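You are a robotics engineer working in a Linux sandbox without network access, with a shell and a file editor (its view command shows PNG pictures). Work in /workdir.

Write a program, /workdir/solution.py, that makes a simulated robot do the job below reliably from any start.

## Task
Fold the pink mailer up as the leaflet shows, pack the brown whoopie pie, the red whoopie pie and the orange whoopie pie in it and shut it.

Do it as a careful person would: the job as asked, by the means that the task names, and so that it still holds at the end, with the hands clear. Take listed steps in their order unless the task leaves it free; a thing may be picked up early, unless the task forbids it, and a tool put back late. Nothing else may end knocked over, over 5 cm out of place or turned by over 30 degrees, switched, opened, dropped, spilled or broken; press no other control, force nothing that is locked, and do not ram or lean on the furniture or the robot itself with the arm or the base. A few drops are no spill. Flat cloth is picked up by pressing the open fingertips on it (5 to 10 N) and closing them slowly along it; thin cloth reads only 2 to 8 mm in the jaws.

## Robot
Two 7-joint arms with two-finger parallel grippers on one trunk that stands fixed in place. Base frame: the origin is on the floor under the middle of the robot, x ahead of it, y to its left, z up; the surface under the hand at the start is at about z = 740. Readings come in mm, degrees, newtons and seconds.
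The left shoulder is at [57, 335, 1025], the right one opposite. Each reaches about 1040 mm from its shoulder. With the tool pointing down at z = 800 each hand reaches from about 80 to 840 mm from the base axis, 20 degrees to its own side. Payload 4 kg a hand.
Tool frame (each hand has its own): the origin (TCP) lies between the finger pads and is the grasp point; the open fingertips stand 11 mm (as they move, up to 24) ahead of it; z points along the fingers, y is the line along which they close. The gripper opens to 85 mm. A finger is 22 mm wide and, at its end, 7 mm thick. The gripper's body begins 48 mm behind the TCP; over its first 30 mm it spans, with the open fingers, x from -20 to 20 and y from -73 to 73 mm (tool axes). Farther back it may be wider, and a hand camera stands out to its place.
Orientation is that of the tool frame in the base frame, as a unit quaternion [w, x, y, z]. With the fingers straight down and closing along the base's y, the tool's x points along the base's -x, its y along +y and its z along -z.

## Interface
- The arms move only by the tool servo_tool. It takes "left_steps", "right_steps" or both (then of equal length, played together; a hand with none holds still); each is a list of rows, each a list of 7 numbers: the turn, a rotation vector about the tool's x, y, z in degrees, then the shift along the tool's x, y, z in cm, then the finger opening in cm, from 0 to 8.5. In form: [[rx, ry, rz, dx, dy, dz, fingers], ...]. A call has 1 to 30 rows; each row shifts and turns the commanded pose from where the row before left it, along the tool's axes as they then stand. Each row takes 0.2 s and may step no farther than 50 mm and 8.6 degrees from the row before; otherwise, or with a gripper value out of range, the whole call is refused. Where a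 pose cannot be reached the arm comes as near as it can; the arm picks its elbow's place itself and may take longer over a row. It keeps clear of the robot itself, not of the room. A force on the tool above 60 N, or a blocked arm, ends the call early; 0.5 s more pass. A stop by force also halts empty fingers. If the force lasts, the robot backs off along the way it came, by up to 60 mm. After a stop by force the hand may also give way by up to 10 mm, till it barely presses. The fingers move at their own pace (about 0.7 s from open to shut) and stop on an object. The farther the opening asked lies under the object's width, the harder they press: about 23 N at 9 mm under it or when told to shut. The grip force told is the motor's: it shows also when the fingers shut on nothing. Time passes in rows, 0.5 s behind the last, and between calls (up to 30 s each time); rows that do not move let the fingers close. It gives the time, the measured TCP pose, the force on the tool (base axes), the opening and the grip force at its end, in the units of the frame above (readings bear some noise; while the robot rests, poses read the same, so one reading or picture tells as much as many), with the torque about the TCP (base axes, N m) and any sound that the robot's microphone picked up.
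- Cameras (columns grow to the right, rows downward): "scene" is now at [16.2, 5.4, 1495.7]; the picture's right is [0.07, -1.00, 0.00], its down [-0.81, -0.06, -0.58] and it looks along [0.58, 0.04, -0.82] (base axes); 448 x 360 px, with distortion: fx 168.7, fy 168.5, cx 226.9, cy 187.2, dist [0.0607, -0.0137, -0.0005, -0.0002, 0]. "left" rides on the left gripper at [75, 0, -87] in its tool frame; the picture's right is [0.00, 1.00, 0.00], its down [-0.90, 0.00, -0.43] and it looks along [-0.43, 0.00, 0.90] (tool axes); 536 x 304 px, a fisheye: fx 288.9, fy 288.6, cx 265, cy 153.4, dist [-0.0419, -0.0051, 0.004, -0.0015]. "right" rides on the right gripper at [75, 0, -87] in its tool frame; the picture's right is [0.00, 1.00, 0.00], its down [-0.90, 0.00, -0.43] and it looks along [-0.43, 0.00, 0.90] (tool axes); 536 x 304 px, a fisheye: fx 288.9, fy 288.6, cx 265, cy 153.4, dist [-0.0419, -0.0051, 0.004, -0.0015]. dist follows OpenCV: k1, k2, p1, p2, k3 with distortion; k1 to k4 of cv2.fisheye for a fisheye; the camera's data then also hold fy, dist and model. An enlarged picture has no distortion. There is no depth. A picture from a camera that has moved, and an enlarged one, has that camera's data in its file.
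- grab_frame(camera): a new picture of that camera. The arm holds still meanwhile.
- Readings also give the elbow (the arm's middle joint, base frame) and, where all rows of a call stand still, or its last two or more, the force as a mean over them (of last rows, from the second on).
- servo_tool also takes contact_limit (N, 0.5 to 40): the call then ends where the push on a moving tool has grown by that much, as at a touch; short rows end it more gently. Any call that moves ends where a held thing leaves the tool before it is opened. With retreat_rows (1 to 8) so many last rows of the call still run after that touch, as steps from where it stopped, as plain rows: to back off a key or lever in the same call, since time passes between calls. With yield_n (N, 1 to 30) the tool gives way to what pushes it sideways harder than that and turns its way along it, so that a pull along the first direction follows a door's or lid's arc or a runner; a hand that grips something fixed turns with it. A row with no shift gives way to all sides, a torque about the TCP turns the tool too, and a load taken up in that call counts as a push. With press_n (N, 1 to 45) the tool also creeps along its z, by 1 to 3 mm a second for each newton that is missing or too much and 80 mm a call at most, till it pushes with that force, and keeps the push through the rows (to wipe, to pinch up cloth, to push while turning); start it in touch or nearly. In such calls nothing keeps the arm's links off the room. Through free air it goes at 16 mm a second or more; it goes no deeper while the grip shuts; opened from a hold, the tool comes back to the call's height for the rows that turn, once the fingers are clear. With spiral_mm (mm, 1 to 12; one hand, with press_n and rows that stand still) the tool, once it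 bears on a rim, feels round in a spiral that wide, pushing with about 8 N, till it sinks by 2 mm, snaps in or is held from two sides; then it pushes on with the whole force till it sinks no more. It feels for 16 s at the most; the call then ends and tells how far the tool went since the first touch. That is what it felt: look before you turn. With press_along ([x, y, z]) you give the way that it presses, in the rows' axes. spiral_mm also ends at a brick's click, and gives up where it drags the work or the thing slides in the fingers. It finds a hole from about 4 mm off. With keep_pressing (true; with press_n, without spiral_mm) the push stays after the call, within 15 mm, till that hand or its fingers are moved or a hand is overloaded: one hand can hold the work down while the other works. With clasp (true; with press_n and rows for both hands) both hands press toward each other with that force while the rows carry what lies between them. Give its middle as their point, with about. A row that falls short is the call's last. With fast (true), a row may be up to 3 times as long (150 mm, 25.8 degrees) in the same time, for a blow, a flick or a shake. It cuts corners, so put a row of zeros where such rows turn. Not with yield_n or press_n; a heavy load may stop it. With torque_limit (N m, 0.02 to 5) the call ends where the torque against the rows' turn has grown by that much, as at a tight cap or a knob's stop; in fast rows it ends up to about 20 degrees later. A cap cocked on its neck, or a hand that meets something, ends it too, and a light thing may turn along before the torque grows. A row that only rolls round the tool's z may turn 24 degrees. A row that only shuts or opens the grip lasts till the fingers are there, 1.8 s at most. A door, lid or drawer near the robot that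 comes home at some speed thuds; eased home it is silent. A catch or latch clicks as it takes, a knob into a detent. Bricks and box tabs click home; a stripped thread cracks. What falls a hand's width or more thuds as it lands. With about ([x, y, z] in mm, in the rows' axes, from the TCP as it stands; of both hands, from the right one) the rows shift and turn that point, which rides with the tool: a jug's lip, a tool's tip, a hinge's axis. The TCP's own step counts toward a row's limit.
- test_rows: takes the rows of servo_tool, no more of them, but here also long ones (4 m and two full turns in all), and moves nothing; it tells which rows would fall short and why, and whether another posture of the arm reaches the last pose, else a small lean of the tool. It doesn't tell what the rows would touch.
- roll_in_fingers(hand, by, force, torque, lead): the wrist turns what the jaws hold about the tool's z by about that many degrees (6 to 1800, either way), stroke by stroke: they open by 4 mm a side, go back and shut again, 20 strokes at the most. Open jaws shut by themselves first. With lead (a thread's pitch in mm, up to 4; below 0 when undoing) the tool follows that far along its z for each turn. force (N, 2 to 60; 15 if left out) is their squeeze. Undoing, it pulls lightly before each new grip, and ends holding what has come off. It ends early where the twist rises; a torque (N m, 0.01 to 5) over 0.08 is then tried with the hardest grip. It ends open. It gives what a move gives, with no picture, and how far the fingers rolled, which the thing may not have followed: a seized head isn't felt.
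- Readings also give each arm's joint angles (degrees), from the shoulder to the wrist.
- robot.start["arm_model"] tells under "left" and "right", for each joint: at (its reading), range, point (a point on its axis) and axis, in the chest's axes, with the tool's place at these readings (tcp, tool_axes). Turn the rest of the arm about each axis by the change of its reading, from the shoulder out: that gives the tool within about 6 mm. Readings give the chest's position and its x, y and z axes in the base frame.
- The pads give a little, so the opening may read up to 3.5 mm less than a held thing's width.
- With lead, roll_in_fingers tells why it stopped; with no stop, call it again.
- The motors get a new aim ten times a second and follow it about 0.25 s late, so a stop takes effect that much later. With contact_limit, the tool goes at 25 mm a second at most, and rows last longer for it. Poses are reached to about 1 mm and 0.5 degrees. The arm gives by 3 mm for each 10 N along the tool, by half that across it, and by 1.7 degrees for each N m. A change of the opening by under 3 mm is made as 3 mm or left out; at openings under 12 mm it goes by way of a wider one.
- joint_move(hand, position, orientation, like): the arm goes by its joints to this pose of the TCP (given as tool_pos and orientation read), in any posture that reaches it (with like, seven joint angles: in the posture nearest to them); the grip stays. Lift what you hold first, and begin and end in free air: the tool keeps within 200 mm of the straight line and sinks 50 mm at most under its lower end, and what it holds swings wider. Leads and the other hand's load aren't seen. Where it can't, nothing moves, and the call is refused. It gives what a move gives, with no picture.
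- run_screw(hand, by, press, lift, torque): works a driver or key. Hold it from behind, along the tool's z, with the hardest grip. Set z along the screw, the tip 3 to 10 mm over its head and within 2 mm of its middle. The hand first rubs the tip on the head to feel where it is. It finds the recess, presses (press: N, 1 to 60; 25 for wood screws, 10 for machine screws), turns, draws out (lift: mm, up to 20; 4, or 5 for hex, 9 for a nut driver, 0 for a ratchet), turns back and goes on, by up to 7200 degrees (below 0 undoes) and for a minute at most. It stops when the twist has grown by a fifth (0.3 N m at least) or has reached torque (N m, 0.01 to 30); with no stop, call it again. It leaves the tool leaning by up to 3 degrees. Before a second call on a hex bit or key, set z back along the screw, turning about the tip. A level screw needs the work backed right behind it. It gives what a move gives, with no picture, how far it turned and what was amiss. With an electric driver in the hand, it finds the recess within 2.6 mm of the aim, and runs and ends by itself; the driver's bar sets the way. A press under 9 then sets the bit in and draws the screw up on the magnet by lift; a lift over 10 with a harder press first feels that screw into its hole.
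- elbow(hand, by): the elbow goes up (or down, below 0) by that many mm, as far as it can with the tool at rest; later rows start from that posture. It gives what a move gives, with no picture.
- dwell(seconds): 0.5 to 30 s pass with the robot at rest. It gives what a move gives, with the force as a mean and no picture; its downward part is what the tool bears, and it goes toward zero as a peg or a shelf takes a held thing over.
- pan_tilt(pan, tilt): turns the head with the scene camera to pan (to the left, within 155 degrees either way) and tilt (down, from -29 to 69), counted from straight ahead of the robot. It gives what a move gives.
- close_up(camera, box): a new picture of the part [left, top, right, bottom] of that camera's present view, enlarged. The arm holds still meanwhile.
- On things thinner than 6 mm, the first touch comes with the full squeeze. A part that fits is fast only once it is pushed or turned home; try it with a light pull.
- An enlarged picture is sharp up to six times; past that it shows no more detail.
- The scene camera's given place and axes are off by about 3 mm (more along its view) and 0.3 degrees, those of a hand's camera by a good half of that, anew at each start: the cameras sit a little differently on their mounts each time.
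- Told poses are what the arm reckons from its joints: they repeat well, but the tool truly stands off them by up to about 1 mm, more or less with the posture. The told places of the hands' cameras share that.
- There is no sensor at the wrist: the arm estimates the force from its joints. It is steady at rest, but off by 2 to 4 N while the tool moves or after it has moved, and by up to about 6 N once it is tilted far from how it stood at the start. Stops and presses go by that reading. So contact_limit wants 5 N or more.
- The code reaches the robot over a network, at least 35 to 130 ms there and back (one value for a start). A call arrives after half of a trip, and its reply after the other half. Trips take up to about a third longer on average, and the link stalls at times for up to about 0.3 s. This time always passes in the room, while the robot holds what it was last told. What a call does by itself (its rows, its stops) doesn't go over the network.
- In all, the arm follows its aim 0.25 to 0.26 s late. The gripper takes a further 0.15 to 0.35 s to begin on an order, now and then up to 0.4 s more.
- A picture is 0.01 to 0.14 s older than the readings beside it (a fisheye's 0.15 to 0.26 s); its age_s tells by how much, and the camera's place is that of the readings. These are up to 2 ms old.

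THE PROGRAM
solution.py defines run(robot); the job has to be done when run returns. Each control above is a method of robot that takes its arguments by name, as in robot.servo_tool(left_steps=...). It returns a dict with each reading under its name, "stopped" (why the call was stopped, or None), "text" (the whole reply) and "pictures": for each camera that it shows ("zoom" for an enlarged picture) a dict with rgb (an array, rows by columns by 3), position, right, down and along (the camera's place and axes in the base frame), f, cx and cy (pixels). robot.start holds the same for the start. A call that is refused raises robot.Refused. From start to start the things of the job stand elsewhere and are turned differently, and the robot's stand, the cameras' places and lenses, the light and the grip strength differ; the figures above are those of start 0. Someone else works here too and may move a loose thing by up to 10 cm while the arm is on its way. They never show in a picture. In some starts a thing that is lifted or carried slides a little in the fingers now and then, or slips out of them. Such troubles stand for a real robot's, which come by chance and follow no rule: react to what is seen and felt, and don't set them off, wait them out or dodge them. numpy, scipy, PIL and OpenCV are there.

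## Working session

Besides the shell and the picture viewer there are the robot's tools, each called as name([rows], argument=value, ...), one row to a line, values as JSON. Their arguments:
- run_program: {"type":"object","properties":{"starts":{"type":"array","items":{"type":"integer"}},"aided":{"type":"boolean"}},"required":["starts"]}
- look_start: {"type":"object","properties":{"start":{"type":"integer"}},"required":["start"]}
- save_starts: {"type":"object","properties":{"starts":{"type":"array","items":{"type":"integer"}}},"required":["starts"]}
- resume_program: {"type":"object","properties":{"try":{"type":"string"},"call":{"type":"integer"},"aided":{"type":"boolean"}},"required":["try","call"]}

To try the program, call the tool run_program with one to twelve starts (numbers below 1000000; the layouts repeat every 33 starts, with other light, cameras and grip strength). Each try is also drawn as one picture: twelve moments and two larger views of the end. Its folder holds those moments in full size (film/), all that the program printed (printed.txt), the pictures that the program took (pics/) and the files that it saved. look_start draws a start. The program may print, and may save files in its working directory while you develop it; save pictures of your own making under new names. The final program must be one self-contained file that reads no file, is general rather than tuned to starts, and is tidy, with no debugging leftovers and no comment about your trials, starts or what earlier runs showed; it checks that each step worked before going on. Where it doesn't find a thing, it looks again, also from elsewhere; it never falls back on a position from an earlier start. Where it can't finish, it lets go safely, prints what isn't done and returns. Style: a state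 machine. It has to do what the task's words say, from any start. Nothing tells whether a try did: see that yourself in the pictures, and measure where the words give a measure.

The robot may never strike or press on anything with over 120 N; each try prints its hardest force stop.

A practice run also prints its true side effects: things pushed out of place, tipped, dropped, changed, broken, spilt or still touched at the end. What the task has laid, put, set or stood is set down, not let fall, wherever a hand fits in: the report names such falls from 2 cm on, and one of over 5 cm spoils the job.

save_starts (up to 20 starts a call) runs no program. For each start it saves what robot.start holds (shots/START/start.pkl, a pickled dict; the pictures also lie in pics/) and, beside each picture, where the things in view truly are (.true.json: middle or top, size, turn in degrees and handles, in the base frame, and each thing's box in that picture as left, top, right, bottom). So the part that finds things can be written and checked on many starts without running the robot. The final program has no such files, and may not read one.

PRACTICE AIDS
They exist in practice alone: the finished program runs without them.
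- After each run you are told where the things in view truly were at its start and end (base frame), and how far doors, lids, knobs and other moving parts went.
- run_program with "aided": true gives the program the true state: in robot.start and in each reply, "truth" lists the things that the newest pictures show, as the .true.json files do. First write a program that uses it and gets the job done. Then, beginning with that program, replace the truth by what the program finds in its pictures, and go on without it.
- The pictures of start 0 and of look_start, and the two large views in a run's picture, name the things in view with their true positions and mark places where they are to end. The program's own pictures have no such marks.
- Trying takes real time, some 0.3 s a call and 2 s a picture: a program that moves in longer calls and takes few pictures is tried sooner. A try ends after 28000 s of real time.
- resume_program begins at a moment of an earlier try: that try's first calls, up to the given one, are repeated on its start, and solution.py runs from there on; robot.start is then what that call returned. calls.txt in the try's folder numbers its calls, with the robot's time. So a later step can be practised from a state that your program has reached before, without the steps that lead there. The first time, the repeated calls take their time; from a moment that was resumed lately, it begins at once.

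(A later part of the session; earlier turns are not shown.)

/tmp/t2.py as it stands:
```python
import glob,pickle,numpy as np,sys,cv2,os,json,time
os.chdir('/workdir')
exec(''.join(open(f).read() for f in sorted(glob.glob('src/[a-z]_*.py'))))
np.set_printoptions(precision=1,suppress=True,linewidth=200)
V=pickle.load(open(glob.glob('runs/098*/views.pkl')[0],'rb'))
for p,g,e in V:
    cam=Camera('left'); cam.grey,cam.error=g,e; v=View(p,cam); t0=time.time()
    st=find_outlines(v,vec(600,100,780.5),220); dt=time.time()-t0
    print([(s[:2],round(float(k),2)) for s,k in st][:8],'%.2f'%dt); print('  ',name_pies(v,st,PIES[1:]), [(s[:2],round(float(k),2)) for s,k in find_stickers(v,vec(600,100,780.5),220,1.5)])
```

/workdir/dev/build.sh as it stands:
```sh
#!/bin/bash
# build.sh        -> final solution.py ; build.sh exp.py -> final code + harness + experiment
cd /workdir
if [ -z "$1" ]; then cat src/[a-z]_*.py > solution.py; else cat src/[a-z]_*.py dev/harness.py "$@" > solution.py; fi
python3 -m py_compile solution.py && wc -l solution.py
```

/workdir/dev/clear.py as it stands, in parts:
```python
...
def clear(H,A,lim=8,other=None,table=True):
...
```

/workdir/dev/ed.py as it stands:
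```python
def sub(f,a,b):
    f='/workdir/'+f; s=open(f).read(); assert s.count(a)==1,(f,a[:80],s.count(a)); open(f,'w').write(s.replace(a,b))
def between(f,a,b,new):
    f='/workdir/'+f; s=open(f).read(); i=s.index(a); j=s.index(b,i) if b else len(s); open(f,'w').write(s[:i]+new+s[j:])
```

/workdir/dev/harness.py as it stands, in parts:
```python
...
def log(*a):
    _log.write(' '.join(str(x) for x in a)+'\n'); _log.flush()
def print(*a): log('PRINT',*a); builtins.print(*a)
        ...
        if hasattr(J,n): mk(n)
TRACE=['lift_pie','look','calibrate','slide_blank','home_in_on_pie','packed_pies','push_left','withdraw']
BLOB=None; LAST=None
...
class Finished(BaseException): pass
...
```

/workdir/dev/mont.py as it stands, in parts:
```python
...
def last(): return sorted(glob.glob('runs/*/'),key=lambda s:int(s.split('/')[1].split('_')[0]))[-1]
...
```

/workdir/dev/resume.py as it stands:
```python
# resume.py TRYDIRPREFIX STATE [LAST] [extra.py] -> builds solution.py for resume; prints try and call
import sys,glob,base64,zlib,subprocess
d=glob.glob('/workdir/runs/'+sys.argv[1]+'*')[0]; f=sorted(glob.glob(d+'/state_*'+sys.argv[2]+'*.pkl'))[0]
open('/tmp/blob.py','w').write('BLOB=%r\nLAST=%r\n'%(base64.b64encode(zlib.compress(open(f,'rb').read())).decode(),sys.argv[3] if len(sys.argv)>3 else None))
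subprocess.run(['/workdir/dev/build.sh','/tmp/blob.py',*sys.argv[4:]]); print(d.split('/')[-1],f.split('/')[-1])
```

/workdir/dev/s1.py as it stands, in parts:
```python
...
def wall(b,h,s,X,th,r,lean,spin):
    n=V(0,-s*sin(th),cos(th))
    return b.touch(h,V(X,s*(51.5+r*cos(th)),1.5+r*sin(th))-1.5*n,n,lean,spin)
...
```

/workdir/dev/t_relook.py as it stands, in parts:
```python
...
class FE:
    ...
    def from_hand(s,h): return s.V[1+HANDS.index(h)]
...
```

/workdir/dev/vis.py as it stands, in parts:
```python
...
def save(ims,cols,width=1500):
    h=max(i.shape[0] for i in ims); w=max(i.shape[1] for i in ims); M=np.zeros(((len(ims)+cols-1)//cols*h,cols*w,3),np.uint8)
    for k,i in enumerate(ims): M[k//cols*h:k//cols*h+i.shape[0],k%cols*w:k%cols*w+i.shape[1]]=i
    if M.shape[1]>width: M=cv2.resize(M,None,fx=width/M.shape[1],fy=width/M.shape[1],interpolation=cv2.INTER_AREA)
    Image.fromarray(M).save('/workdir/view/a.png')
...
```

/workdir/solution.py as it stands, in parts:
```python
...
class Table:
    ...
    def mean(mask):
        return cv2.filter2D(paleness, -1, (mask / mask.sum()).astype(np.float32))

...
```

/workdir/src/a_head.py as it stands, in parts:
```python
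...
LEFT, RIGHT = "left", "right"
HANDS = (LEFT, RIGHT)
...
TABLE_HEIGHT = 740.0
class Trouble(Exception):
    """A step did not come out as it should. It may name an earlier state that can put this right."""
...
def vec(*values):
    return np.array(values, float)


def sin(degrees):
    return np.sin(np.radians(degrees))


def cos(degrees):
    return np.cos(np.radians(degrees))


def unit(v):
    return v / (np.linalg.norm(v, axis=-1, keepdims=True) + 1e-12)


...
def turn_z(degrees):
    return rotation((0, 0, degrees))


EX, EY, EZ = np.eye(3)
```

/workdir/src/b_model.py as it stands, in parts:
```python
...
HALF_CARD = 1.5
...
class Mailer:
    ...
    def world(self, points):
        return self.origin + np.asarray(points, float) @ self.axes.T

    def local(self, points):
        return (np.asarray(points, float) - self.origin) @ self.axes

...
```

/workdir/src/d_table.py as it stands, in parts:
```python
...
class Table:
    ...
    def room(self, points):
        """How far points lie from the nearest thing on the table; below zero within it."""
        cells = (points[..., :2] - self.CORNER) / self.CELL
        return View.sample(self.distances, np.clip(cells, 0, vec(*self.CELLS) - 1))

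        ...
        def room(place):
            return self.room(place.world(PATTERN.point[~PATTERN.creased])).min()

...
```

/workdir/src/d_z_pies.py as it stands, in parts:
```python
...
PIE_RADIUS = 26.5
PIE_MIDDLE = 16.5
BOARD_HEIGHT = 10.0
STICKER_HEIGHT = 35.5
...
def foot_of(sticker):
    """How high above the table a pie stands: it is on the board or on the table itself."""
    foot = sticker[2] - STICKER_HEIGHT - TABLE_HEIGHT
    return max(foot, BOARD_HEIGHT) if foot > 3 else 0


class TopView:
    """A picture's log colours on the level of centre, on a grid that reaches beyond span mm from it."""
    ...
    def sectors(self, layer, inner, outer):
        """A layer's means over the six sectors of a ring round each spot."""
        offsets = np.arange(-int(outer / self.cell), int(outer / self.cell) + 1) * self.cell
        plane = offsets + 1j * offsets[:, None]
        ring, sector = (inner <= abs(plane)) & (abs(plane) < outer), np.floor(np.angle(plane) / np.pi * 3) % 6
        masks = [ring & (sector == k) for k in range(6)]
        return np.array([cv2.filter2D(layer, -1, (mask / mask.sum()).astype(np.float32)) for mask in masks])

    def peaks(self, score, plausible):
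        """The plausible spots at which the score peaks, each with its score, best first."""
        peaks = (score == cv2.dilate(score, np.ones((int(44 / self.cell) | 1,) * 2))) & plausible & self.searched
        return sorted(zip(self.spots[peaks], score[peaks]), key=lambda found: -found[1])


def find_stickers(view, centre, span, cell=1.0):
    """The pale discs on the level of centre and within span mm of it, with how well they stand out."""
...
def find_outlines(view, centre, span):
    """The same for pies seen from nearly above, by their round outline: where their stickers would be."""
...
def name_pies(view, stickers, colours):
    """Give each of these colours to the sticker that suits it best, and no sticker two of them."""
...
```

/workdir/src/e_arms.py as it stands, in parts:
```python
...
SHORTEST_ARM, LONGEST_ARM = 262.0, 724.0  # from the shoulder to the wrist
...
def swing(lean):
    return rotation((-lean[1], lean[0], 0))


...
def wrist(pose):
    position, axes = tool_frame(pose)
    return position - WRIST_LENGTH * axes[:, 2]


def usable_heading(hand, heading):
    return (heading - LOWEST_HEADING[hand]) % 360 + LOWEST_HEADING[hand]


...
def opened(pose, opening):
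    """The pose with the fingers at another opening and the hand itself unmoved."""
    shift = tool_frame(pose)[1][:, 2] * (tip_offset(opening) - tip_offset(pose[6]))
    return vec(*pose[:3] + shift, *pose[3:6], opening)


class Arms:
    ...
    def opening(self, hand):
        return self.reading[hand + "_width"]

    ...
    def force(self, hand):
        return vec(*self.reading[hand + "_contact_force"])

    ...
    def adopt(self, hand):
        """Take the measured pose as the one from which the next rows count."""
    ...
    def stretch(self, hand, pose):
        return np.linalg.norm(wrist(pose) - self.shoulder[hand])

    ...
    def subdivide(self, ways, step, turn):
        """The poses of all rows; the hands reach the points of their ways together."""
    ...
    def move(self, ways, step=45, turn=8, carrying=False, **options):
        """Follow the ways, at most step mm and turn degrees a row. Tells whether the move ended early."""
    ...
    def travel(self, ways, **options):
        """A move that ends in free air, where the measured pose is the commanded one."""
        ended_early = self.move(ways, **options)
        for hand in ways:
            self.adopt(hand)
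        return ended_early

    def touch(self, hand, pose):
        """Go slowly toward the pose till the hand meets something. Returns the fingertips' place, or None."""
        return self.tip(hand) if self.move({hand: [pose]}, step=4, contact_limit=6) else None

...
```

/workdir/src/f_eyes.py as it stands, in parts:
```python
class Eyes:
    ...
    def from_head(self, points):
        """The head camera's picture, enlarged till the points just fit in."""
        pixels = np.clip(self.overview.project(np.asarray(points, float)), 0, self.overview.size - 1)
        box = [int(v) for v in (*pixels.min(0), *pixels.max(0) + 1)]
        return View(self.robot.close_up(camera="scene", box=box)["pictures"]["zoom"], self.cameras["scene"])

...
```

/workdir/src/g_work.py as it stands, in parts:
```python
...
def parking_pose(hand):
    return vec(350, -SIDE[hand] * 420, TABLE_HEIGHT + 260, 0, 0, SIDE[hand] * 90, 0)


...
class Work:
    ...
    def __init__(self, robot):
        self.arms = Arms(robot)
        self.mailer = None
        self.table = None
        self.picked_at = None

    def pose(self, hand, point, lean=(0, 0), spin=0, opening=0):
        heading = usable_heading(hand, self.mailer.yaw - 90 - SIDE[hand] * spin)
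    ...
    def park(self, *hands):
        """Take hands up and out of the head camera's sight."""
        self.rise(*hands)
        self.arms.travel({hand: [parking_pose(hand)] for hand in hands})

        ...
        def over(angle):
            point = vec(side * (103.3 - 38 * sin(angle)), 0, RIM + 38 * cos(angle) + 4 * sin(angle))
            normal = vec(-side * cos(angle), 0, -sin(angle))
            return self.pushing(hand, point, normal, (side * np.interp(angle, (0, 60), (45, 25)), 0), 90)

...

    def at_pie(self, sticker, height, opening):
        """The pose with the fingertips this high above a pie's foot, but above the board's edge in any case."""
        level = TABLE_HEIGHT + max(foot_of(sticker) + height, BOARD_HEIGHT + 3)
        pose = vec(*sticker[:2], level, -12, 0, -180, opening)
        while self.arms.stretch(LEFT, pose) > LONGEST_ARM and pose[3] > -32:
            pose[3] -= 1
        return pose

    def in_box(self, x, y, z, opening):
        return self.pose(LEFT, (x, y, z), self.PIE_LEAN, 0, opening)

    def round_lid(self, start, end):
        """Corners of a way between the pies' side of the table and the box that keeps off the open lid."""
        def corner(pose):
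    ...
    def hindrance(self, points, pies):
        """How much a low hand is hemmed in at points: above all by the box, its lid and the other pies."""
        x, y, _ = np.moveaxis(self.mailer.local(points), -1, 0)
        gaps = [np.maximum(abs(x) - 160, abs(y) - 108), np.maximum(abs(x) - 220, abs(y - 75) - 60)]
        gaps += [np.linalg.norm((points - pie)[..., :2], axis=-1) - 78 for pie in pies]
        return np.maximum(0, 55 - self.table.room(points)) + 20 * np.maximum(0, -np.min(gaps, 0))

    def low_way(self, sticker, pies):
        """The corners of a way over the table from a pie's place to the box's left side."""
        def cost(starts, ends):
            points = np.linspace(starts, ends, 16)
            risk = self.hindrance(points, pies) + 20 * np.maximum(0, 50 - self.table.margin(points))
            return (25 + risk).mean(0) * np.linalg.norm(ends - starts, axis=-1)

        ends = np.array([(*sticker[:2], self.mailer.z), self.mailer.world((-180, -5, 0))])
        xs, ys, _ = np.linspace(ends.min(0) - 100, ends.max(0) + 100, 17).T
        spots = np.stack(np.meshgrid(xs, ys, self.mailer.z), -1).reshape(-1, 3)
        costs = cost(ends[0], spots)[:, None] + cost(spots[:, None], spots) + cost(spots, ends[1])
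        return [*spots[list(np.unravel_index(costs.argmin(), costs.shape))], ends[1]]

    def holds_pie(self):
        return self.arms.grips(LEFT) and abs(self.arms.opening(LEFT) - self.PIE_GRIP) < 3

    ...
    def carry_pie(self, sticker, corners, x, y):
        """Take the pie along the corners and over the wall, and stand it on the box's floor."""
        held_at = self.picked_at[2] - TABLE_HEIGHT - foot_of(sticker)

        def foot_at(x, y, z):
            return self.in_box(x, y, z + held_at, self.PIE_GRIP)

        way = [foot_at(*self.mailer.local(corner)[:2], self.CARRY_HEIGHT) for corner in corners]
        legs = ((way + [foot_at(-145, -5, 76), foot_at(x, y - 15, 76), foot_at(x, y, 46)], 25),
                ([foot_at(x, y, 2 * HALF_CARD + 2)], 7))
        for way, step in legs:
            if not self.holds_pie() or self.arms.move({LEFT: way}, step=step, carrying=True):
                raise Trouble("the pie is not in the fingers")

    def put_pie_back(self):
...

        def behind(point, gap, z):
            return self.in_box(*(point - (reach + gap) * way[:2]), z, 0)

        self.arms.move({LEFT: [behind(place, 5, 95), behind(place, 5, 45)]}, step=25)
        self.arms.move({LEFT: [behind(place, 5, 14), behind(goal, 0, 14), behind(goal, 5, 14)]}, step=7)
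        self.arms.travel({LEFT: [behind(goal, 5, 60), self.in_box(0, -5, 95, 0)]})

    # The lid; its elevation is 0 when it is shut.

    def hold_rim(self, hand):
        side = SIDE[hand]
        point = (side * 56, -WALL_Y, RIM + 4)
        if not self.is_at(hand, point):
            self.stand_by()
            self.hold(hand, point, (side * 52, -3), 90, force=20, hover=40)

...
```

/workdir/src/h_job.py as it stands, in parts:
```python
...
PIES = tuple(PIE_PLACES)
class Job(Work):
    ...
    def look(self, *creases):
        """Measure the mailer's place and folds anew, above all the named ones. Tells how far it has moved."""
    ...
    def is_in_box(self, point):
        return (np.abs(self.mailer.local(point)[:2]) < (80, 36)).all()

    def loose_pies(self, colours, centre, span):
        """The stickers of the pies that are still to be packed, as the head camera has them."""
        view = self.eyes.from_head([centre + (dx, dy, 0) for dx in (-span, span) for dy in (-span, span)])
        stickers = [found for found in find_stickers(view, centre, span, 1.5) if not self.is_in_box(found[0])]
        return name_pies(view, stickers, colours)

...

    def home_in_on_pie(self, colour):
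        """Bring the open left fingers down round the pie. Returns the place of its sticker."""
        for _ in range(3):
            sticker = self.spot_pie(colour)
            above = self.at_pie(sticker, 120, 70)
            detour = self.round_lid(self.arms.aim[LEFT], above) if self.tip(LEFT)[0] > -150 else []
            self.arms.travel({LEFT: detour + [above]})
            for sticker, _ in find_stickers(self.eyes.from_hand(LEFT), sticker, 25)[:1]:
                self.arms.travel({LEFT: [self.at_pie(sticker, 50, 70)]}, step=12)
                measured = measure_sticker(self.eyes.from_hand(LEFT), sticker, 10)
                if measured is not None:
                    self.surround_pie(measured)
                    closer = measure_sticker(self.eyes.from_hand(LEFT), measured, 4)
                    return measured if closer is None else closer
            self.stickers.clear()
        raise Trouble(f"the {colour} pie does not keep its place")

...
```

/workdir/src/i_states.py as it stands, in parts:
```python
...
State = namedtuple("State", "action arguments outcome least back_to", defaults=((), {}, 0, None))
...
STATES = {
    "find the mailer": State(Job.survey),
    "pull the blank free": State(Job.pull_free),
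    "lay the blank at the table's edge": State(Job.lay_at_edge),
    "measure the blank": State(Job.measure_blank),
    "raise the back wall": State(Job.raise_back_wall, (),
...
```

```bash
cd /workdir; python3 - <<'E'
import sys; sys.path.insert(0,'dev')
from ed import *
between('src/d_z_pies.py','def find_outlines(','def pie_tint','''def find_outlines(view, centre, span):
    """The same for pies seen from nearly above, by their round outline: where their stickers would be."""
    drop = (STICKER_HEIGHT - PIE_MIDDLE) * EZ
    top = TopView(view, centre - drop, span, 1.5)
    inside, outside = (top.sectors(top.colour, PIE_RADIUS + gap, PIE_RADIUS + gap + 4) for gap in (-5.5, 1.5))
    own = np.median(inside, 0)
    contrast = np.linalg.norm(outside - own, axis=-1)
    score = 2 * (contrast.min(0) + contrast.mean(0) - np.linalg.norm(inside - own, axis=-1).mean(0))
    steep = unit(view.eye - top.spots)[..., 2] > cos(38)
    return [(spot + drop, strength) for spot, strength in top.peaks(score, steep & (contrast.min(0) > 0.15))]


''')
E
python3 /tmp/t2.py
cat > dev/x11.py <<'E'
def flip(self,p,bearing,foot=0,g=45,r=66):
    a=self.arms; way=vec(cos(bearing),sin(bearing))
    def at(lean,roll,height,opening,back=0):
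        tipdir=vec(*way*sin(lean),cos(lean))
        pose=vec(*vec(*p[:2],TABLE_HEIGHT+foot+height)+(back-9)*tipdir,*lean*way,usable_heading(LEFT,bearing+roll),self.PIE_GRIP)
        return opened(pose,opening)
    def st(n): log(n,a.opening(LEFT),a.reading['left_grip_force'],a.force(LEFT),np.array(a.reading['left_joint angles']),a.reading['stopped'])
    a.travel({LEFT:[at(g,0,120,70)]}); st('above')
    a.move({LEFT:[at(g,0,17.5,70,50),at(g,0,17.5,70)]},step=12); st('round'); self.eyes.from_hand(LEFT)
    a.move({LEFT:[at(g,0,17.5,self.PIE_GRIP)]*2}); st('grip')
    a.move({LEFT:[at(g,0,45,self.PIE_GRIP)]},step=8); st('lift'); self.eyes.from_hand(LEFT)
    a.move({LEFT:[at(r,180,45,self.PIE_GRIP)]}); st('rolled'); self.eyes.from_hand(LEFT)
    a.move({LEFT:[at(r,180,29,self.PIE_GRIP)]},step=6); st('down'); self.eyes.from_hand(LEFT); self.eyes.from_head([vec(*p[:2],740)+(dx,dy,0) for dx in(-200,100) for dy in (-150,150)])
    a.move({LEFT:[at(r,180,29,62)]*4}); st('open'); self.eyes.from_hand(LEFT)
    a.travel({LEFT:[at(r,180,120,62)]},step=20); st('up'); self.eyes.from_hand(LEFT)
    a.travel({LEFT:[self.at_pie(vec(*p[:2],775.5),120,70)]}); st('back'); self.eyes.from_hand(LEFT)
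def pack_pie(self,colour):
    a=self.arms
    for h in HANDS: a.aim[h]=parking_pose(h); a.adopt(h)
    self.stickers.clear(); self.look()
    a.travel({LEFT:[self.at_pie(vec(597,75,775.5),150,70)]})
    try: flip(self,vec(597,74),180)
    except Exception: log(traceback.format_exc()[-400:])
    raise Finished()
for c in PIES: STATES['pack the %s pie'%c]=State(pack_pie,(c,))
E
python3 dev/resume.py 096_start147 pack_the_red "red" dev/x11.py
```

```text
[(array([595.5,  73. ]), 3.5), (array([549. , -33.5]), 2.85), (array([559.5,  41.5]), 2.82), (array([541.5, -74. ]), 2.77), (array([ 532.5, -110. ]), 2.76), (array([559.5,  97. ]), 2.63), (array([556.5, 187. ]), 2.4), (array([552. , 212.5]), 2.38)] 0.29
   {'red': array([595.5,  73. , 780.5]), 'orange': array([552. , 212.5, 780.5])} [(array([591. , 236.5]), 1.71), (array([ 531., -116.]), 1.02)]
[(array([657.,  82.]), 2.61), (array([660., 142.]), 2.42), (array([658.5, 194.5]), 2.33), (array([654., 226.]), 2.15), (array([736.5, 128.5]), 1.01), (array([714., 172.]), 0.77), (array([733.5,  94. ]), 0.71), (array([693. , 140.5]), 0.65)] 0.26
   {'orange': array([658.5, 194.5, 780.5])} []
[(array([597.,  73.]), 3.38), (array([478.5, -45.5]), 2.69), (array([483.,   7.]), 2.6), (array([643.5,  74.5]), 1.34), (array([555., 220.]), 1.16), (array([534., -89.]), 0.89), (array([604.5, -60.5]), 0.67), (array([523.5, -51.5]), 0.64)] 0.26
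   {'red': array([597. ,  73. , 780.5]), 'orange': array([555. , 220. , 780.5])} [(array([589.5, 236.5]), 1.47), (array([ 529.5, -116. ]), 1.17)]
[(array([547.5, -30.5]), 3.09), (array([558. ,  77.5]), 2.69), (array([558. ,  38.5]), 2.65), (array([595.5,  71.5]), 2.64), (array([540. , -66.5]), 2.36), (array([643.5,  73. ]), 1.48), (array([594. , 179.5]), 0.79)] 0.25
   {'red': array([595.5,  71.5, 780.5]), 'orange': array([594. , 179.5, 780.5])} [(array([588. , 236.5]), 1.46)]
[(array([537. ,  32.5]), 2.57), (array([538.5,  65.5]), 2.41), (array([565.5,  49. ]), 1.29), (array([571.5, 130. ]), 0.98)] 0.28
   {} [(array([555. , 236.5]), 1.3), (array([591. , 239.5]), 1.05)]
2053 solution.py
096_start147 state_333_pack_the_red_pie.pkl
```

resume_program(try="095_start147", call=368)

```text
start 147: the program ran to its end; ended at 633 s after 21 calls; force stops 0; side effects: none; picture: runs/099_start147/film.png
truly, at the start (base frame, mm): pink mailer middle [647.0, -191.0, 742.0], turned 163.0 degrees; brown whoopie pie middle [713.0, 123.0, 766.0], turned 123.0 degrees; pink mailer inside top [646.0, -195.0, 743.0], turned 163.0 degrees; red whoopie pie middle [651.0, 181.0, 766.0], turned 137.0 degrees; orange whoopie pie middle [590.0, 238.0, 766.0], turned 151.0 degrees; pink mailer right outer wall middle [520.0, -153.0, 742.0], turned to -0.1 degrees (shut 90.0, open 0.0); pink mailer right wall top middle [489.0, -144.0, 742.0], turned to -0.0 degrees (shut 90.0, open 0.0); pink mailer right back ear middle [508.0, -232.0, 742.0], turned to -0.0 degrees (shut 90.0, open 0.0); pink mailer right inner wall middle [459.0, -135.0, 742.0], turned to 0.0 degrees (shut 90.0, open 0.0); pink mailer right front ear middle [553.0, -80.0, 742.0], turned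 to -0.0 degrees (shut 90.0, open 0.0); pink mailer right lid wing middle [493.0, -312.0, 742.0], turned to -0.0 degrees (shut 90.0, open 0.0); pink mailer back wall middle [624.0, -268.0, 742.0], turned to -0.1 degrees (shut 90.0, open 0.0); serving board middle [651.0, 181.0, 745.0], turned 137.0 degrees; pink mailer front wall middle [670.0, -114.0, 742.0], turned to -0.0 degrees (shut 90.0, open 0.0); pink mailer lid middle [602.0, -344.0, 742.0], turned to -0.0 degrees (shut 90.0, open 0.0); pink mailer tuck flap middle [581.0, -416.0, 741.0], turned to 0.0 degrees (shut 90.0, open 0.0)
truly, at the end (base frame, mm): pink mailer middle [508.0, -175.0, 741.0], turned -91.0 degrees; brown whoopie pie middle [531.0, -117.0, 759.0], turned 124.0 degrees; pink mailer inside top [512.0, -175.0, 743.0], turned -91.0 degrees; red whoopie pie middle [571.0, 74.0, 756.0], turned 168.0 degrees; orange whoopie pie middle [590.0, 238.0, 766.0], turned 151.0 degrees; pink mailer left lid wing middle [580.0, -62.0, 846.0], turned to 1.0 degrees (shut 90.0, open 0.0); serving board middle [651.0, 181.0, 745.0], turned 137.0 degrees; pink mailer left wall top middle [509.0, -74.0, 800.0], turned to 85.8 degrees (shut 90.0, open 0.0); pink mailer left back ear middle [539.0, -75.0, 769.0], turned to 89.4 degrees (shut 90.0, open 0.0); pink mailer left outer wall middle [509.0, -71.0, 771.0], turned to 89.5 degrees (shut 90.0, open 0.0); pink mailer left inner wall middle [509.0, -78.0, 772.0], turned to 93.4 degrees (shut 90.0, open 0.0); pink mailer left front ear middle [480.0, -74.0, 769.0], turned to 89.4 degrees (shut 90.0, open 0.0); pink mailer lid middle [579.0, -175.0, 846.0], turned to -20.9 degrees (shut 90.0, open 0.0); pink mailer tuck flap middle [606.0, -176.0, 916.0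], turned to 0.9 degrees (shut 90.0, open 0.0); pink mailer back wall middle [560.0, -175.0, 771.0], turned to 89.2 degrees (shut 90.0, open 0.0); pink mailer front wall middle [456.0, -174.0, 770.0], turned to 89.3 degrees (shut 90.0, open 0.0)
truly, parts that move: pink mailer right outer wall turns from 90 (shut) to 0 (open) degrees: -0.1 at the start, -0.1 to 89.5 on the way, 89.5 at the end; pink mailer right wall top turns from 90 (shut) to 0 (open) degrees: -0 at the start, -0 to 92.1 on the way, 92.1 at the end; pink mailer right back ear turns from 90 (shut) to 0 (open) degrees: -0 at the start, -0 to -0 on the way, -0 at the end; pink mailer right inner wall turns from 90 (shut) to 0 (open) degrees: 0 at the start, 0 to 87.2 on the way, 87.2 at the end; pink mailer right front ear turns from 90 (shut) to 0 (open) degrees: -0 at the start, -0 to -0 on the way, -0 at the end; pink mailer right lid wing turns from 90 (shut) to 0 (open) degrees: -0 at the start, -0 to 1.1 on the way, 1.1 at the end; pink mailer back wall turns from 90 (shut) to 0 (open) degrees: -0.1 at the start, -0.1 to 89.2 on the way, 89.2 at the end; pink mailer front wall turns from 90 (shut) to 0 (open) degrees: -0 at the start, -0 to 89.3 on the way, 89.3 at the end
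```

```bash
cd /workdir; cat runs/099*/log.txt; cat > dev/last.py <<'E'
# last.py RUN n [cols] -> montage of the last n pictures
import glob,sys
from PIL import Image
fs=sorted(glob.glob(glob.glob('/workdir/runs/'+sys.argv[1]+'*')[0]+'/pics/*.png'))[-int(sys.argv[2]):]; c=int(sys.argv[3]) if len(sys.argv)>3 else 4
o=Image.new('RGB',(c*380,-(-len(fs)//c)*216))
for k,f in enumerate(fs):
    i=Image.open(f); i.thumbnail((379,215)); o.paste(i,(k%c*380,k//c*216))
o.save('/workdir/view/a.png'); print([f.split('/')[-1][:-4] for f in fs])
E
python3 dev/last.py 099 8
```

```text
333 t604 == pack the red pie
   336 t604 look 510 -175 -90.2 mv 2  
above 70.7 0.1 [-1.2  0.9 -0.2] [  5.2  51.2 -54.  113.  109.6  63.5  56.5] None
round 70.7 0.2 [-2.   1.3  0.4] [  8.6  63.6 -46.8 114.  124.   66.7  44.8] None
grip 48.3 1.5 [-2.   1.5  0.4] [  8.8  63.8 -46.6 114.3 124.7  67.3  44.1] None
lift 48.3 2.2 [-1.  -0.8 -2.1] [  8.2  59.9 -48.  114.6 120.9  65.7  46.6] None
rolled 48.3 1.2 [-1.7  0.3 -1. ] [  10.8   79.   -50.9  120.7  145.9  102.5 -143.2] None
down 48.3 1.8 [-2.1  0.6 -0.2] [  11.2   81.   -49.4  119.7  147.4  102.6 -144. ] None
open 62.4 0.0 [-1.7  0.2  0.1] [  11.    81.   -49.4  119.9  147.8  102.5 -144.3] None
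up 62.4 0.1 [-1.7  0.8 -0.7] [   8.3   69.2  -57.7  123.6  138.    99.5 -139.2] None
back 71.0 0.2 [-0.7  0.5  0.3] [ -3.3  59.7 -69.5  81.1  67.7  73.2 108.7] None
['421_left', '424_left', '426_left', '428_left', '429_zoom', '431_left', '433_left', '435_left']
```

View /workdir/view/a.png

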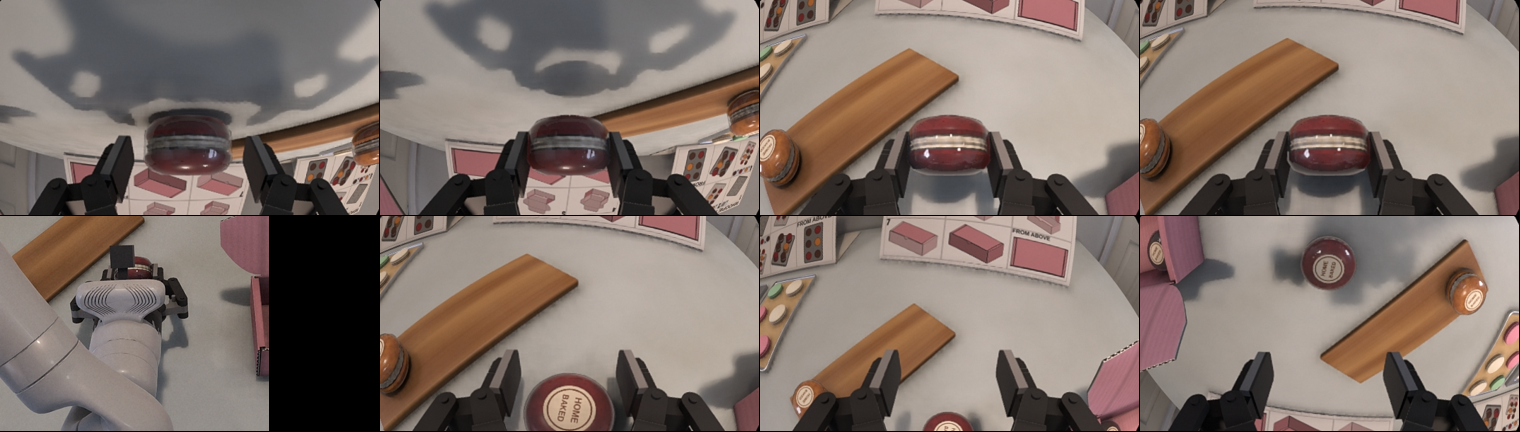

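```bash
cd /workdir; cat > dev/x12.py <<'E'
def pack_pie(self,colour):
    a=self.arms
    for h in HANDS: a.aim[h]=parking_pose(h); a.adopt(h)
    a.travel({LEFT:[self.at_pie(vec(560,100,775.5),220,70)]})
    first=True
    for x in (430,480,530,620,760):
      for y in (-70,20,110,220):
        out=[]
        for bearing in (110,135,160,180,200,225,250):
            way=vec(cos(bearing),sin(bearing))
            def at(lean,roll,height):
                tipdir=vec(*way*sin(lean),cos(lean))
                return vec(*vec(x,y,TABLE_HEIGHT+height)-9*tipdir,*lean*way,usable_heading(LEFT,bearing+roll),self.PIE_GRIP)
            ps=[at(45,0,120),at(45,0,17),at(45,0,45),at(66,180,45),at(66,180,29),at(66,180,120),self.at_pie(vec(x,y,775.5),150,70)]
            rows=a.rows(LEFT,a.subdivide({LEFT:ps},400,45)[LEFT])
            try: r=a.robot.r.test_rows(left_steps=rows); t=r['text']
            except Exception as e: t='REFUSED '+str(e)
            w=wrist(ps[4]); 
            out.append('%d[%.0f,%.0f]:%s'%(bearing,np.hypot(*w[:2]),a.stretch(LEFT,ps[4]),t.replace('\n',' ')[:260]))
        log(x,y,'\n   '.join(out))
    raise Finished()
for c in PIES: STATES['pack the %s pie'%c]=State(pack_pie,(c,))
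E
python3 dev/resume.py 096_start147 pack_the_red "red" dev/x12.py
```

```text
2050 solution.py
096_start147 state_333_pack_the_red_pie.pkl
```

resume_program(try="095_start147", call=368)

```text
start 147: the program ran to its end; ended at 612 s after 141 calls; force stops 0; side effects: pie velvet was dropped, not set down; red whoopie pie was let fall 5 cm into its place; picture: runs/100_start147/film.png
truly, at the start (base frame, mm): pink mailer middle [647.0, -191.0, 742.0], turned 163.0 degrees; brown whoopie pie middle [713.0, 123.0, 766.0], turned 123.0 degrees; pink mailer inside top [646.0, -195.0, 743.0], turned 163.0 degrees; red whoopie pie middle [651.0, 181.0, 766.0], turned 137.0 degrees; orange whoopie pie middle [590.0, 238.0, 766.0], turned 151.0 degrees; pink mailer right outer wall middle [520.0, -153.0, 742.0], turned to -0.1 degrees (shut 90.0, open 0.0); pink mailer right wall top middle [489.0, -144.0, 742.0], turned to -0.0 degrees (shut 90.0, open 0.0); pink mailer right back ear middle [508.0, -232.0, 742.0], turned to -0.0 degrees (shut 90.0, open 0.0); pink mailer right inner wall middle [459.0, -135.0, 742.0], turned to 0.0 degrees (shut 90.0, open 0.0); pink mailer right front ear middle [553.0, -80.0, 742.0], turned to -0.0 degrees (shut 90.0, open 0.0); pink mailer right lid wing middle [493.0, -312.0, 742.0], turned to -0.0 degrees (shut 90.0, open 0.0); pink mailer back wall middle [624.0, -268.0, 742.0], turned to -0.1 degrees (shut 90.0, open 0.0); serving board middle [651.0, 181.0, 745.0], turned 137.0 degrees; pink mailer front wall middle [670.0, -114.0, 742.0], turned to -0.0 degrees (shut 90.0, open 0.0); pink mailer lid middle [602.0, -344.0, 742.0], turned to -0.0 degrees (shut 90.0, open 0.0); pink mailer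 tuck flap middle [581.0, -416.0, 741.0], turned to 0.0 degrees (shut 90.0, open 0.0)
truly, at the end (base frame, mm): pink mailer middle [508.0, -175.0, 741.0], turned -91.0 degrees; brown whoopie pie middle [531.0, -117.0, 759.0], turned 124.0 degrees; pink mailer inside top [512.0, -175.0, 743.0], turned -91.0 degrees; red whoopie pie middle [597.0, 75.0, 756.0], turned -164.0 degrees; orange whoopie pie middle [590.0, 238.0, 766.0], turned 151.0 degrees; pink mailer left lid wing middle [580.0, -62.0, 846.0], turned to 1.0 degrees (shut 90.0, open 0.0); pink mailer left wall top middle [509.0, -74.0, 800.0], turned to 85.8 degrees (shut 90.0, open 0.0); serving board middle [651.0, 181.0, 745.0], turned 137.0 degrees; pink mailer left back ear middle [539.0, -75.0, 769.0], turned to 89.4 degrees (shut 90.0, open 0.0); pink mailer left outer wall middle [509.0, -71.0, 771.0], turned to 89.5 degrees (shut 90.0, open 0.0); pink mailer left inner wall middle [509.0, -78.0, 772.0], turned to 93.4 degrees (shut 90.0, open 0.0); pink mailer tuck flap middle [606.0, -176.0, 916.0], turned to 0.9 degrees (shut 90.0, open 0.0); pink mailer lid middle [579.0, -175.0, 846.0], turned to -20.9 degrees (shut 90.0, open 0.0); pink mailer right wall top middle [507.0, -275.0, 799.0], turned to 92.1 degrees (shut 90.0, open 0.0); pink mailer right lid wing middle [577.0, -289.0, 846.0], turned to 1.1 degrees (shut 90.0, open 0.0); pink mailer right outer wall middle [507.0, -278.0, 771.0], turned to 89.5 degrees (shut 90.0, open 0.0)
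truly, parts that move: pink mailer right outer wall turns from 90 (shut) to 0 (open) degrees: -0.1 at the start, -0.1 to 89.5 on the way, 89.5 at the end; pink mailer right wall top turns from 90 (shut) to 0 (open) degrees: -0 at the start, -0 to 92.1 on the way, 92.1 at the end; pink mailer right back ear turns from 90 (shut) to 0 (open) degrees: -0 at the start, -0 to -0 on the way, -0 at the end; pink mailer right inner wall turns from 90 (shut) to 0 (open) degrees: 0 at the start, 0 to 87.2 on the way, 87.2 at the end; pink mailer right front ear turns from 90 (shut) to 0 (open) degrees: -0 at the start, -0 to -0 on the way, -0 at the end; pink mailer right lid wing turns from 90 (shut) to 0 (open) degrees: -0 at the start, -0 to 1.1 on the way, 1.1 at the end; pink mailer back wall turns from 90 (shut) to 0 (open) degrees: -0.1 at the start, -0.1 to 89.2 on the way, 89.2 at the end; pink mailer front wall turns from 90 (shut) to 0 (open) degrees: -0 at the start, -0 to 89.3 on the way, 89.3 at the end
```

```bash
cd /workdir; sed -n 2,10p runs/100*/log.txt | cut -c1-300
```

```text
430 -70 110[389,324]:every row is in reach
   135[261,285]:every row is in reach
   160[157,342]:every row is in reach
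   180[153,431]:every row is in reach
   200[230,529]:every row is in reach
   225[356,647]:every row is in reach
   250[478,744]:left hand would fall short: row 10, 11, 12 (row 10: joint 6 at its end (1 is at the shoulder); short by 2.0 mm and 11.0 degrees; another posture of the arm reaches the last pose)
430 20 110[443,300]:every row is in reach
   135[318,232]:left hand would fall short: row 12, 13, 14, 15, 16, 17, 18, 19 (row 12: joint 4 at its end (1 is at the shoulder); short by 2.0 mm and 4.0 degrees; another posture of the arm reaches the last pose)
```

```bash
cd /workdir; sed -n '2,$p' runs/100*/log.txt | sed 's/every row is in reach/ok/; s/left hand would fall short: row \([0-9]*\).*(row [0-9]*: \([^(;]*\).*/r\1 \2/; s/joint \([0-9]\) at its end/j\1/' | tr -d '\n' | sed 's/   / /g; s/\(4[38]0\|530\|620\|760\) \(-70\|20\|110\|220\) 110/\n\1 \2 110/g'
```

```text
430 -70 110[389,324]:ok 135[261,285]:ok 160[157,342]:ok 180[153,431]:ok 200[230,529]:ok 225[356,647]:ok 250[478,744]:r10 j6 
430 20 110[443,300]:ok 135[318,232]:r12 j4  160[195,266]:ok 180[137,348]:ok 200[174,444]:ok 225[291,562]:ok 250[417,662]:ok
430 110 110[508,302]:ok 135[388,206]:r8 j4  160[261,200]:r2 j4  180[175,269]:ok 200[154,361]:r9 joint 6, 7 at its end  225[243,479]:ok 250[369,583]:ok
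430 220 110[596,339]:ok 135[482,225]:r8 j4  160[356,157]:r2 j4  180[259,186]:r1 j4  200[195,267]:r9 joint 6, 7 at its end  225[222,383]:ok 250[334,492]:ok
480 -70 110[432,367]:ok 135[305,316]:ok 160[206,360]:ok 180[199,443]:ok 200[266,541]:ok 225[389,661]:ok 250[514,763]:r9 j6 
480 20 110[481,346]:ok 135[355,269]:ok 160[237,287]:ok 180[187,362]:ok 200[219,458]:ok 225[331,578]:ok 250[458,684]:ok
480 110 110[541,348]:ok 135[418,247]:r17 j4  160[293,228]:r6 j4  180[216,287]:ok 200[204,378]:ok 225[289,499]:ok 250[414,608]:ok
480 220 110[625,380]:ok 135[507,264]:ok 160[380,192]:r2 j4  180[288,212]:r2 j4  200[236,288]:ok 225[272,407]:ok 250[384,521]:ok
530 -70 110[476,412]:ok 135[350,352]:ok 160[256,382]:ok 180[246,459]:ok 200[306,556]:ok 225[425,679]:ok 250[552,786]:r6 j4 
530 20 110[522,393]:ok 135[395,310]:ok 160[281,315]:ok 180[237,382]:ok 200[266,476]:ok 225[373,599]:ok 250[500,709]:ok
530 110 110[578,394]:ok 135[453,292]:ok 160[330,263]:r11 j4  180[260,312]:ok 200[254,399]:ok 225[337,522]:ok 250[461,636]:ok
530 220 110[656,423]:ok 135[536,306]:ok 160[409,232]:r7 j4  180[323,245]:r8 joint 4, 6 at its end  200[280,316]:ok 225[322,435]:ok 250[433,553]:ok
620 -70 110[559,494]:ok 135[435,423]:ok 160[345,435]:ok 180[333,501]:ok 200[384,594]:ok 225[497,718]:ok 250[624,832]:r3 j4 
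620 20 110[598,479]:ok 135[471,389]:ok 160[364,378]:ok 180[327,431]:ok 200[353,519]:ok 225[453,643]:ok 250[579,760]:r9 j4 
620 110 110[647,480]:ok 135[520,375]:ok 160[403,335]:ok 180[344,371]:ok 200[344,450]:ok 225[424,573]:ok 250[545,692]:ok
620 220 110[718,503]:ok 135[594,386]:ok 160[470,311]:ok 180[393,316]:ok 200[364,378]:ok 225[412,495]:ok 250[522,617]:ok
760 -70 110[691,627]:ok 135[569,546]:ok 160[485,537]:ok 180[471,588]:ok 200[513,672]:ok 225[618,797]:r2 j4  250[745,917]:r2 j4 
760 20 110[723,614]:ok 135[597,520]:ok 160[498,492]:ok 180[466,530]:ok 200[490,607]:ok 225[583,730]:ok 250[707,852]:r3 j4 
760 110 110[764,615]:ok 135[637,509]:ok 160[528,460]:ok 180[479,482]:ok 200[484,550]:ok 225[561,668]:ok 250[680,792]:r3 j4 
760 220 110[825,634]:ok 135[699,517]:ok 160[580,443]:ok 180[515,441]:ok 200[498,492]:ok 225[552,603]:ok 250[662,728]:ok
```

```bash
cd /workdir; python3 - <<'E'
import sys; sys.path.insert(0,'dev')
from ed import *
sub('src/d_z_pies.py','''    own = np.median(inside, 0)
    contrast = np.linalg.norm(outside - own, axis=-1)
    score = 2 * (contrast.min(0) + contrast.mean(0) - np.linalg.norm(inside - own, axis=-1).mean(0))
''','''    contrast, mottle = (np.linalg.norm(inside - other, axis=-1) for other in (outside, inside.mean(0)))
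    score = 2 * (contrast.min(0) + contrast.mean(0) - mottle.mean(0))
''')
sub('src/g_work.py','''        self.picked_at = None
''','''        self.picked_at = None
        self.lost_at = None
''')
between('src/g_work.py','    def at_pie','    def in_box','''    def at_pie(self, sticker, height, opening):
        """The pose with the fingertips this high above a pie's foot, but above the board's edge in any case.
        Beside the box, the fingers close along its wall."""
        level = TABLE_HEIGHT + max(foot_of(sticker) + height, BOARD_HEIGHT + 3)
        x, y, _ = self.mailer.local(sticker)
        if x > -178 and abs(y) < 75:
            return self.pose(LEFT, (x, y, level - self.mailer.z), (12, 0), 90, opening)
        pose = vec(*sticker[:2], level, -12, 0, -180, opening)
        while self.arms.stretch(LEFT, pose) > LONGEST_ARM and pose[3] > -32:
            pose[3] -= 1
        return pose

''')
sub('src/g_work.py','''        legs = ((way + [foot_at(-145, -5, 76), foot_at(x, y - 15, 76), foot_at(x, y, 46)], 25),
                ([foot_at(x, y, 2 * HALF_CARD + 2)], 7))
        for way, step in legs:
            if not self.holds_pie() or self.arms.move({LEFT: way}, step=step, carrying=True):
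                raise Trouble("the pie is not in the fingers")
''','''        legs = ((way + [foot_at(-145, -20, 76), foot_at(-28, min(y - 15, 0), 76), foot_at(x, y, 46)], 25),
                ([foot_at(x, y, 2 * HALF_CARD + 2)], 7))
        for way, step in legs:
            if not self.holds_pie() or self.arms.move({LEFT: way}, step=step, carrying=True):
                self.lost_at = self.arms.tip(LEFT)
                raise Trouble("the pie is not in the fingers")
''')
sub('src/g_work.py','self.mailer.world((-180, -5, 0))','self.mailer.world((-180, -20, 0))')
sub('src/g_work.py','''    # The lid; its elevation''','''    def free_side(self, sticker, pies):
        """The bearing from a pie in which the left hand has room to lie low, and the arm can hold it so."""
        def cost(bearing):
            lanes = [(along, across, 0) for along in range(0, 300, 30) for across in (-35, 35)] @ turn_z(-bearing)
            stretch = self.arms.stretch(LEFT, vec(*sticker, 66 * cos(bearing), 66 * sin(bearing), 0, 0))
            return self.hindrance(sticker + lanes, pies).mean() + 10 * max(0, abs(stretch - 490) - 190)

        return min(range(90, 251, 10), key=lambda bearing: cost(bearing) + 0.1 * abs(bearing - 190))

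    def turn_pie_over(self, sticker, bearing):
        """Take the pie at a slant, roll it half round and let it go on its rim, from where it tips onto its foot."""
        def at(lean, roll, height, opening=self.PIE_GRIP, back=0):
            leaning = lean * vec(cos(bearing), sin(bearing))
            tip = vec(*sticker[:2], TABLE_HEIGHT + height) + (back - 9) * swing(leaning) @ EZ
            return opened(vec(*tip, *leaning, usable_heading(LEFT, bearing + roll), self.PIE_GRIP), opening)

        self.lost_at = sticker
        self.arms.travel({LEFT: [at(12, 0, 220, 70), at(45, 0, 70, 70, 30)]})
        self.arms.move({LEFT: [at(45, 0, 32, 70)]}, step=12)
        touched = self.arms.touch(LEFT, at(45, 0, 6, 70))
        foot = 0 if touched is None else np.clip(touched[2] - TABLE_HEIGHT - 11 * sin(45), 0, BOARD_HEIGHT)
        self.arms.move({LEFT: [at(45, 0, foot + 17.5, 70)]}, step=4)
        self.arms.move({LEFT: [at(45, 0, foot + 17.5)] * 2})
        self.arms.move({LEFT: [at(45, 0, foot + 45)]}, step=8)
        self.arms.move({LEFT: [at(66, 180, foot + 45)]})
        self.arms.move({LEFT: [at(66, 180, foot + 29)] + [at(66, 180, foot + 29, 62)] * 5}, step=6)
        self.arms.travel({LEFT: [at(66, 180, 120, 62), at(12, 180, 220, 62)]}, step=20)

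    # The lid; its elevation''')
between('src/h_job.py','    def loose_pies','    def home_in_on_pie','''    def loose_pies(self, view, finds, colours):
        """Name the finds that may be pies still to be packed: those on the board and on the free table."""
        def may_be(spot):
            return self.board is None or self.table.room(spot) > 0 or np.linalg.norm(spot - self.board) < 140

        return name_pies(view, [find for find in finds if may_be(find[0]) and not self.is_in_box(find[0])], colours)

    def pies_from_head(self, colours, centre, span):
        view = self.eyes.from_head([centre + (dx, dy, 0) for dx in (-span, span) for dy in (-span, span)])
        return self.loose_pies(view, find_stickers(view, centre, span, 1.5), colours)

    def find_board(self):
        for x, y, span in ((690, 160, 280), (640, -60, 400)):
            stickers = self.pies_from_head(PIES, vec(x, y, self.mailer.z + BOARD_HEIGHT + STICKER_HEIGHT), span)
            if len(stickers) > 1:
                return np.median(list(stickers.values()), 0)
        raise Trouble("the pies are not to be seen")

    def look_down_on(self, place, colours):
        """Look for pies with the left hand's camera. If the first colour's shows no sticker, turn it over."""
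        centre = vec(*place[:2], TABLE_HEIGHT + BOARD_HEIGHT / 2 + STICKER_HEIGHT)
        for turned in (False, True):
            self.arms.travel({LEFT: [vec(*centre + (-50, 0, 185), -12, 0, -180, 70)]})
            view = self.eyes.from_hand(LEFT)
            self.stickers = self.loose_pies(view, find_stickers(view, centre, 200, 1.5), colours) | self.stickers
            if turned or colours[0] in self.stickers:
                return
            bare = [find for find in find_outlines(view, centre, 170)
                    if all(np.linalg.norm(find[0] - sticker) > 50 for sticker in self.stickers.values())]
            pie = self.loose_pies(view, bare, colours[:1]).get(colours[0])
            if pie is None:
                return
            self.turn_pie_over(pie, self.free_side(pie, self.stickers.values()))

    def spot_pie(self, colour):
        """Where a pie's sticker is. The head camera looks for it first, then the left hand's."""
        colours = PIES[PIES.index(colour):]
        if colour not in self.stickers:
            self.park(LEFT)
        if self.board is None:
            self.board = self.find_board()
        for span in (140, 220):
            if colour not in self.stickers:
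                self.stickers = self.pies_from_head(colours, self.board, span)
        for place in (self.lost_at, self.board):
            if colour not in self.stickers and place is not None:
                self.look_down_on(place, colours)
        if colour not in self.stickers:
            raise Trouble(f"the {colour} pie is not to be seen")
        return self.stickers.pop(colour)

''')
sub('dev/harness.py',"TRACE=['lift_pie',","TRACE=['turn_pie_over','lift_pie',")
E
python3 /tmp/t2.py
cat > dev/x13.py <<'E'
def HOOK(name,J,r):
    if 'red' in name and J.lost_at is None:
        for h in HANDS: J.arms.aim[h]=parking_pose(h); J.arms.adopt(h)
        J.stickers.clear(); J.look(); J.lost_at=vec(585,50,800)
E
python3 dev/resume.py 096_start147 pack_the_red "orange" dev/x13.py
```

```text
[(array([540. , -87.5]), 3.28), (array([597.,  73.]), 3.21), (array([589.5, 250. ]), 1.05)] 0.25
   {'red': array([597. ,  73. , 780.5]), 'orange': array([589.5, 250. , 780.5])} [(array([591. , 236.5]), 1.71), (array([ 531., -116.]), 1.02)]
[(array([660., 139.]), 2.3)] 0.21
   {'orange': array([660. , 139. , 780.5])} []
[(array([597. ,  74.5]), 3.09)] 0.21
   {'red': array([597. ,  74.5, 780.5])} [(array([589.5, 236.5]), 1.47), (array([ 529.5, -116. ]), 1.17)]
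[(array([595.5,  73. ]), 2.49)] 0.21
   {'red': array([595.5,  73. , 780.5])} [(array([588. , 236.5]), 1.46)]
[] 0.22
   {} [(array([555. , 236.5]), 1.3), (array([591. , 239.5]), 1.05)]
2089 solution.py
096_start147 state_333_pack_the_red_pie.pkl
```

resume_program(try="095_start147", call=368)

```text
start 147: the program ran to its end; ended at 683 s after 61 calls; force stops 0; side effects: none; picture: runs/101_start147/film.png
truly, at the start (base frame, mm): pink mailer middle [647.0, -191.0, 742.0], turned 163.0 degrees; brown whoopie pie middle [713.0, 123.0, 766.0], turned 123.0 degrees; pink mailer inside top [646.0, -195.0, 743.0], turned 163.0 degrees; red whoopie pie middle [651.0, 181.0, 766.0], turned 137.0 degrees; orange whoopie pie middle [590.0, 238.0, 766.0], turned 151.0 degrees; pink mailer right outer wall middle [520.0, -153.0, 742.0], turned to -0.1 degrees (shut 90.0, open 0.0); pink mailer right wall top middle [489.0, -144.0, 742.0], turned to -0.0 degrees (shut 90.0, open 0.0); pink mailer right back ear middle [508.0, -232.0, 742.0], turned to -0.0 degrees (shut 90.0, open 0.0); pink mailer right inner wall middle [459.0, -135.0, 742.0], turned to 0.0 degrees (shut 90.0, open 0.0); pink mailer right front ear middle [553.0, -80.0, 742.0], turned to -0.0 degrees (shut 90.0, open 0.0); pink mailer right lid wing middle [493.0, -312.0, 742.0], turned to -0.0 degrees (shut 90.0, open 0.0); pink mailer back wall middle [624.0, -268.0, 742.0], turned to -0.1 degrees (shut 90.0, open 0.0); serving board middle [651.0, 181.0, 745.0], turned 137.0 degrees; pink mailer front wall middle [670.0, -114.0, 742.0], turned to -0.0 degrees (shut 90.0, open 0.0); pink mailer lid middle [602.0, -344.0, 742.0], turned to -0.0 degrees (shut 90.0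, open 0.0); pink mailer tuck flap middle [581.0, -416.0, 741.0], turned to 0.0 degrees (shut 90.0, open 0.0)
truly, at the end (base frame, mm): pink mailer middle [508.0, -175.0, 741.0], turned -91.0 degrees; brown whoopie pie middle [531.0, -117.0, 759.0], turned 124.0 degrees; pink mailer inside top [512.0, -175.0, 743.0], turned -91.0 degrees; red whoopie pie middle [529.0, -232.0, 759.0], turned 123.0 degrees; orange whoopie pie middle [504.0, -174.0, 759.0], turned 148.0 degrees; pink mailer lid middle [579.0, -175.0, 846.0], turned to -20.9 degrees (shut 90.0, open 0.0); pink mailer front wall middle [456.0, -174.0, 770.0], turned to 89.3 degrees (shut 90.0, open 0.0); pink mailer back wall middle [560.0, -175.0, 771.0], turned to 89.2 degrees (shut 90.0, open 0.0); pink mailer left wall top middle [509.0, -74.0, 800.0], turned to 85.8 degrees (shut 90.0, open 0.0); pink mailer right wall top middle [507.0, -275.0, 799.0], turned to 92.0 degrees (shut 90.0, open 0.0); pink mailer tuck flap middle [606.0, -176.0, 916.0], turned to 0.9 degrees (shut 90.0, open 0.0); pink mailer left inner wall middle [509.0, -78.0, 772.0], turned to 93.4 degrees (shut 90.0, open 0.0); pink mailer right inner wall middle [507.0, -271.0, 771.0], turned to 87.2 degrees (shut 90.0, open 0.0); pink mailer left front ear middle [480.0, -74.0, 769.0], turned to 89.4 degrees (shut 90.0, open 0.0); pink mailer left outer wall middle [509.0, -71.0, 771.0], turned to 89.5 degrees (shut 90.0, open 0.0); pink mailer right outer wall middle [507.0, -278.0, 771.0], turned to 89.5 degrees (shut 90.0, open 0.0)
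truly, parts that move: pink mailer right outer wall turns from 90 (shut) to 0 (open) degrees: -0.1 at the start, -0.1 to 89.5 on the way, 89.5 at the end; pink mailer right wall top turns from 90 (shut) to 0 (open) degrees: -0 at the start, -0 to 92.1 on the way, 92 at the end; pink mailer right back ear turns from 90 (shut) to 0 (open) degrees: -0 at the start, -0 to -0 on the way, -0 at the end; pink mailer right inner wall turns from 90 (shut) to 0 (open) degrees: 0 at the start, 0 to 87.2 on the way, 87.2 at the end; pink mailer right front ear turns from 90 (shut) to 0 (open) degrees: -0 at the start, -0 to 89.4 on the way, 89.4 at the end; pink mailer right lid wing turns from 90 (shut) to 0 (open) degrees: -0 at the start, -0 to 1.1 on the way, 1.1 at the end; pink mailer back wall turns from 90 (shut) to 0 (open) degrees: -0.1 at the start, -0.1 to 89.2 on the way, 89.2 at the end; pink mailer front wall turns from 90 (shut) to 0 (open) degrees: -0 at the start, -0 to 89.3 on the way, 89.3 at the end
```

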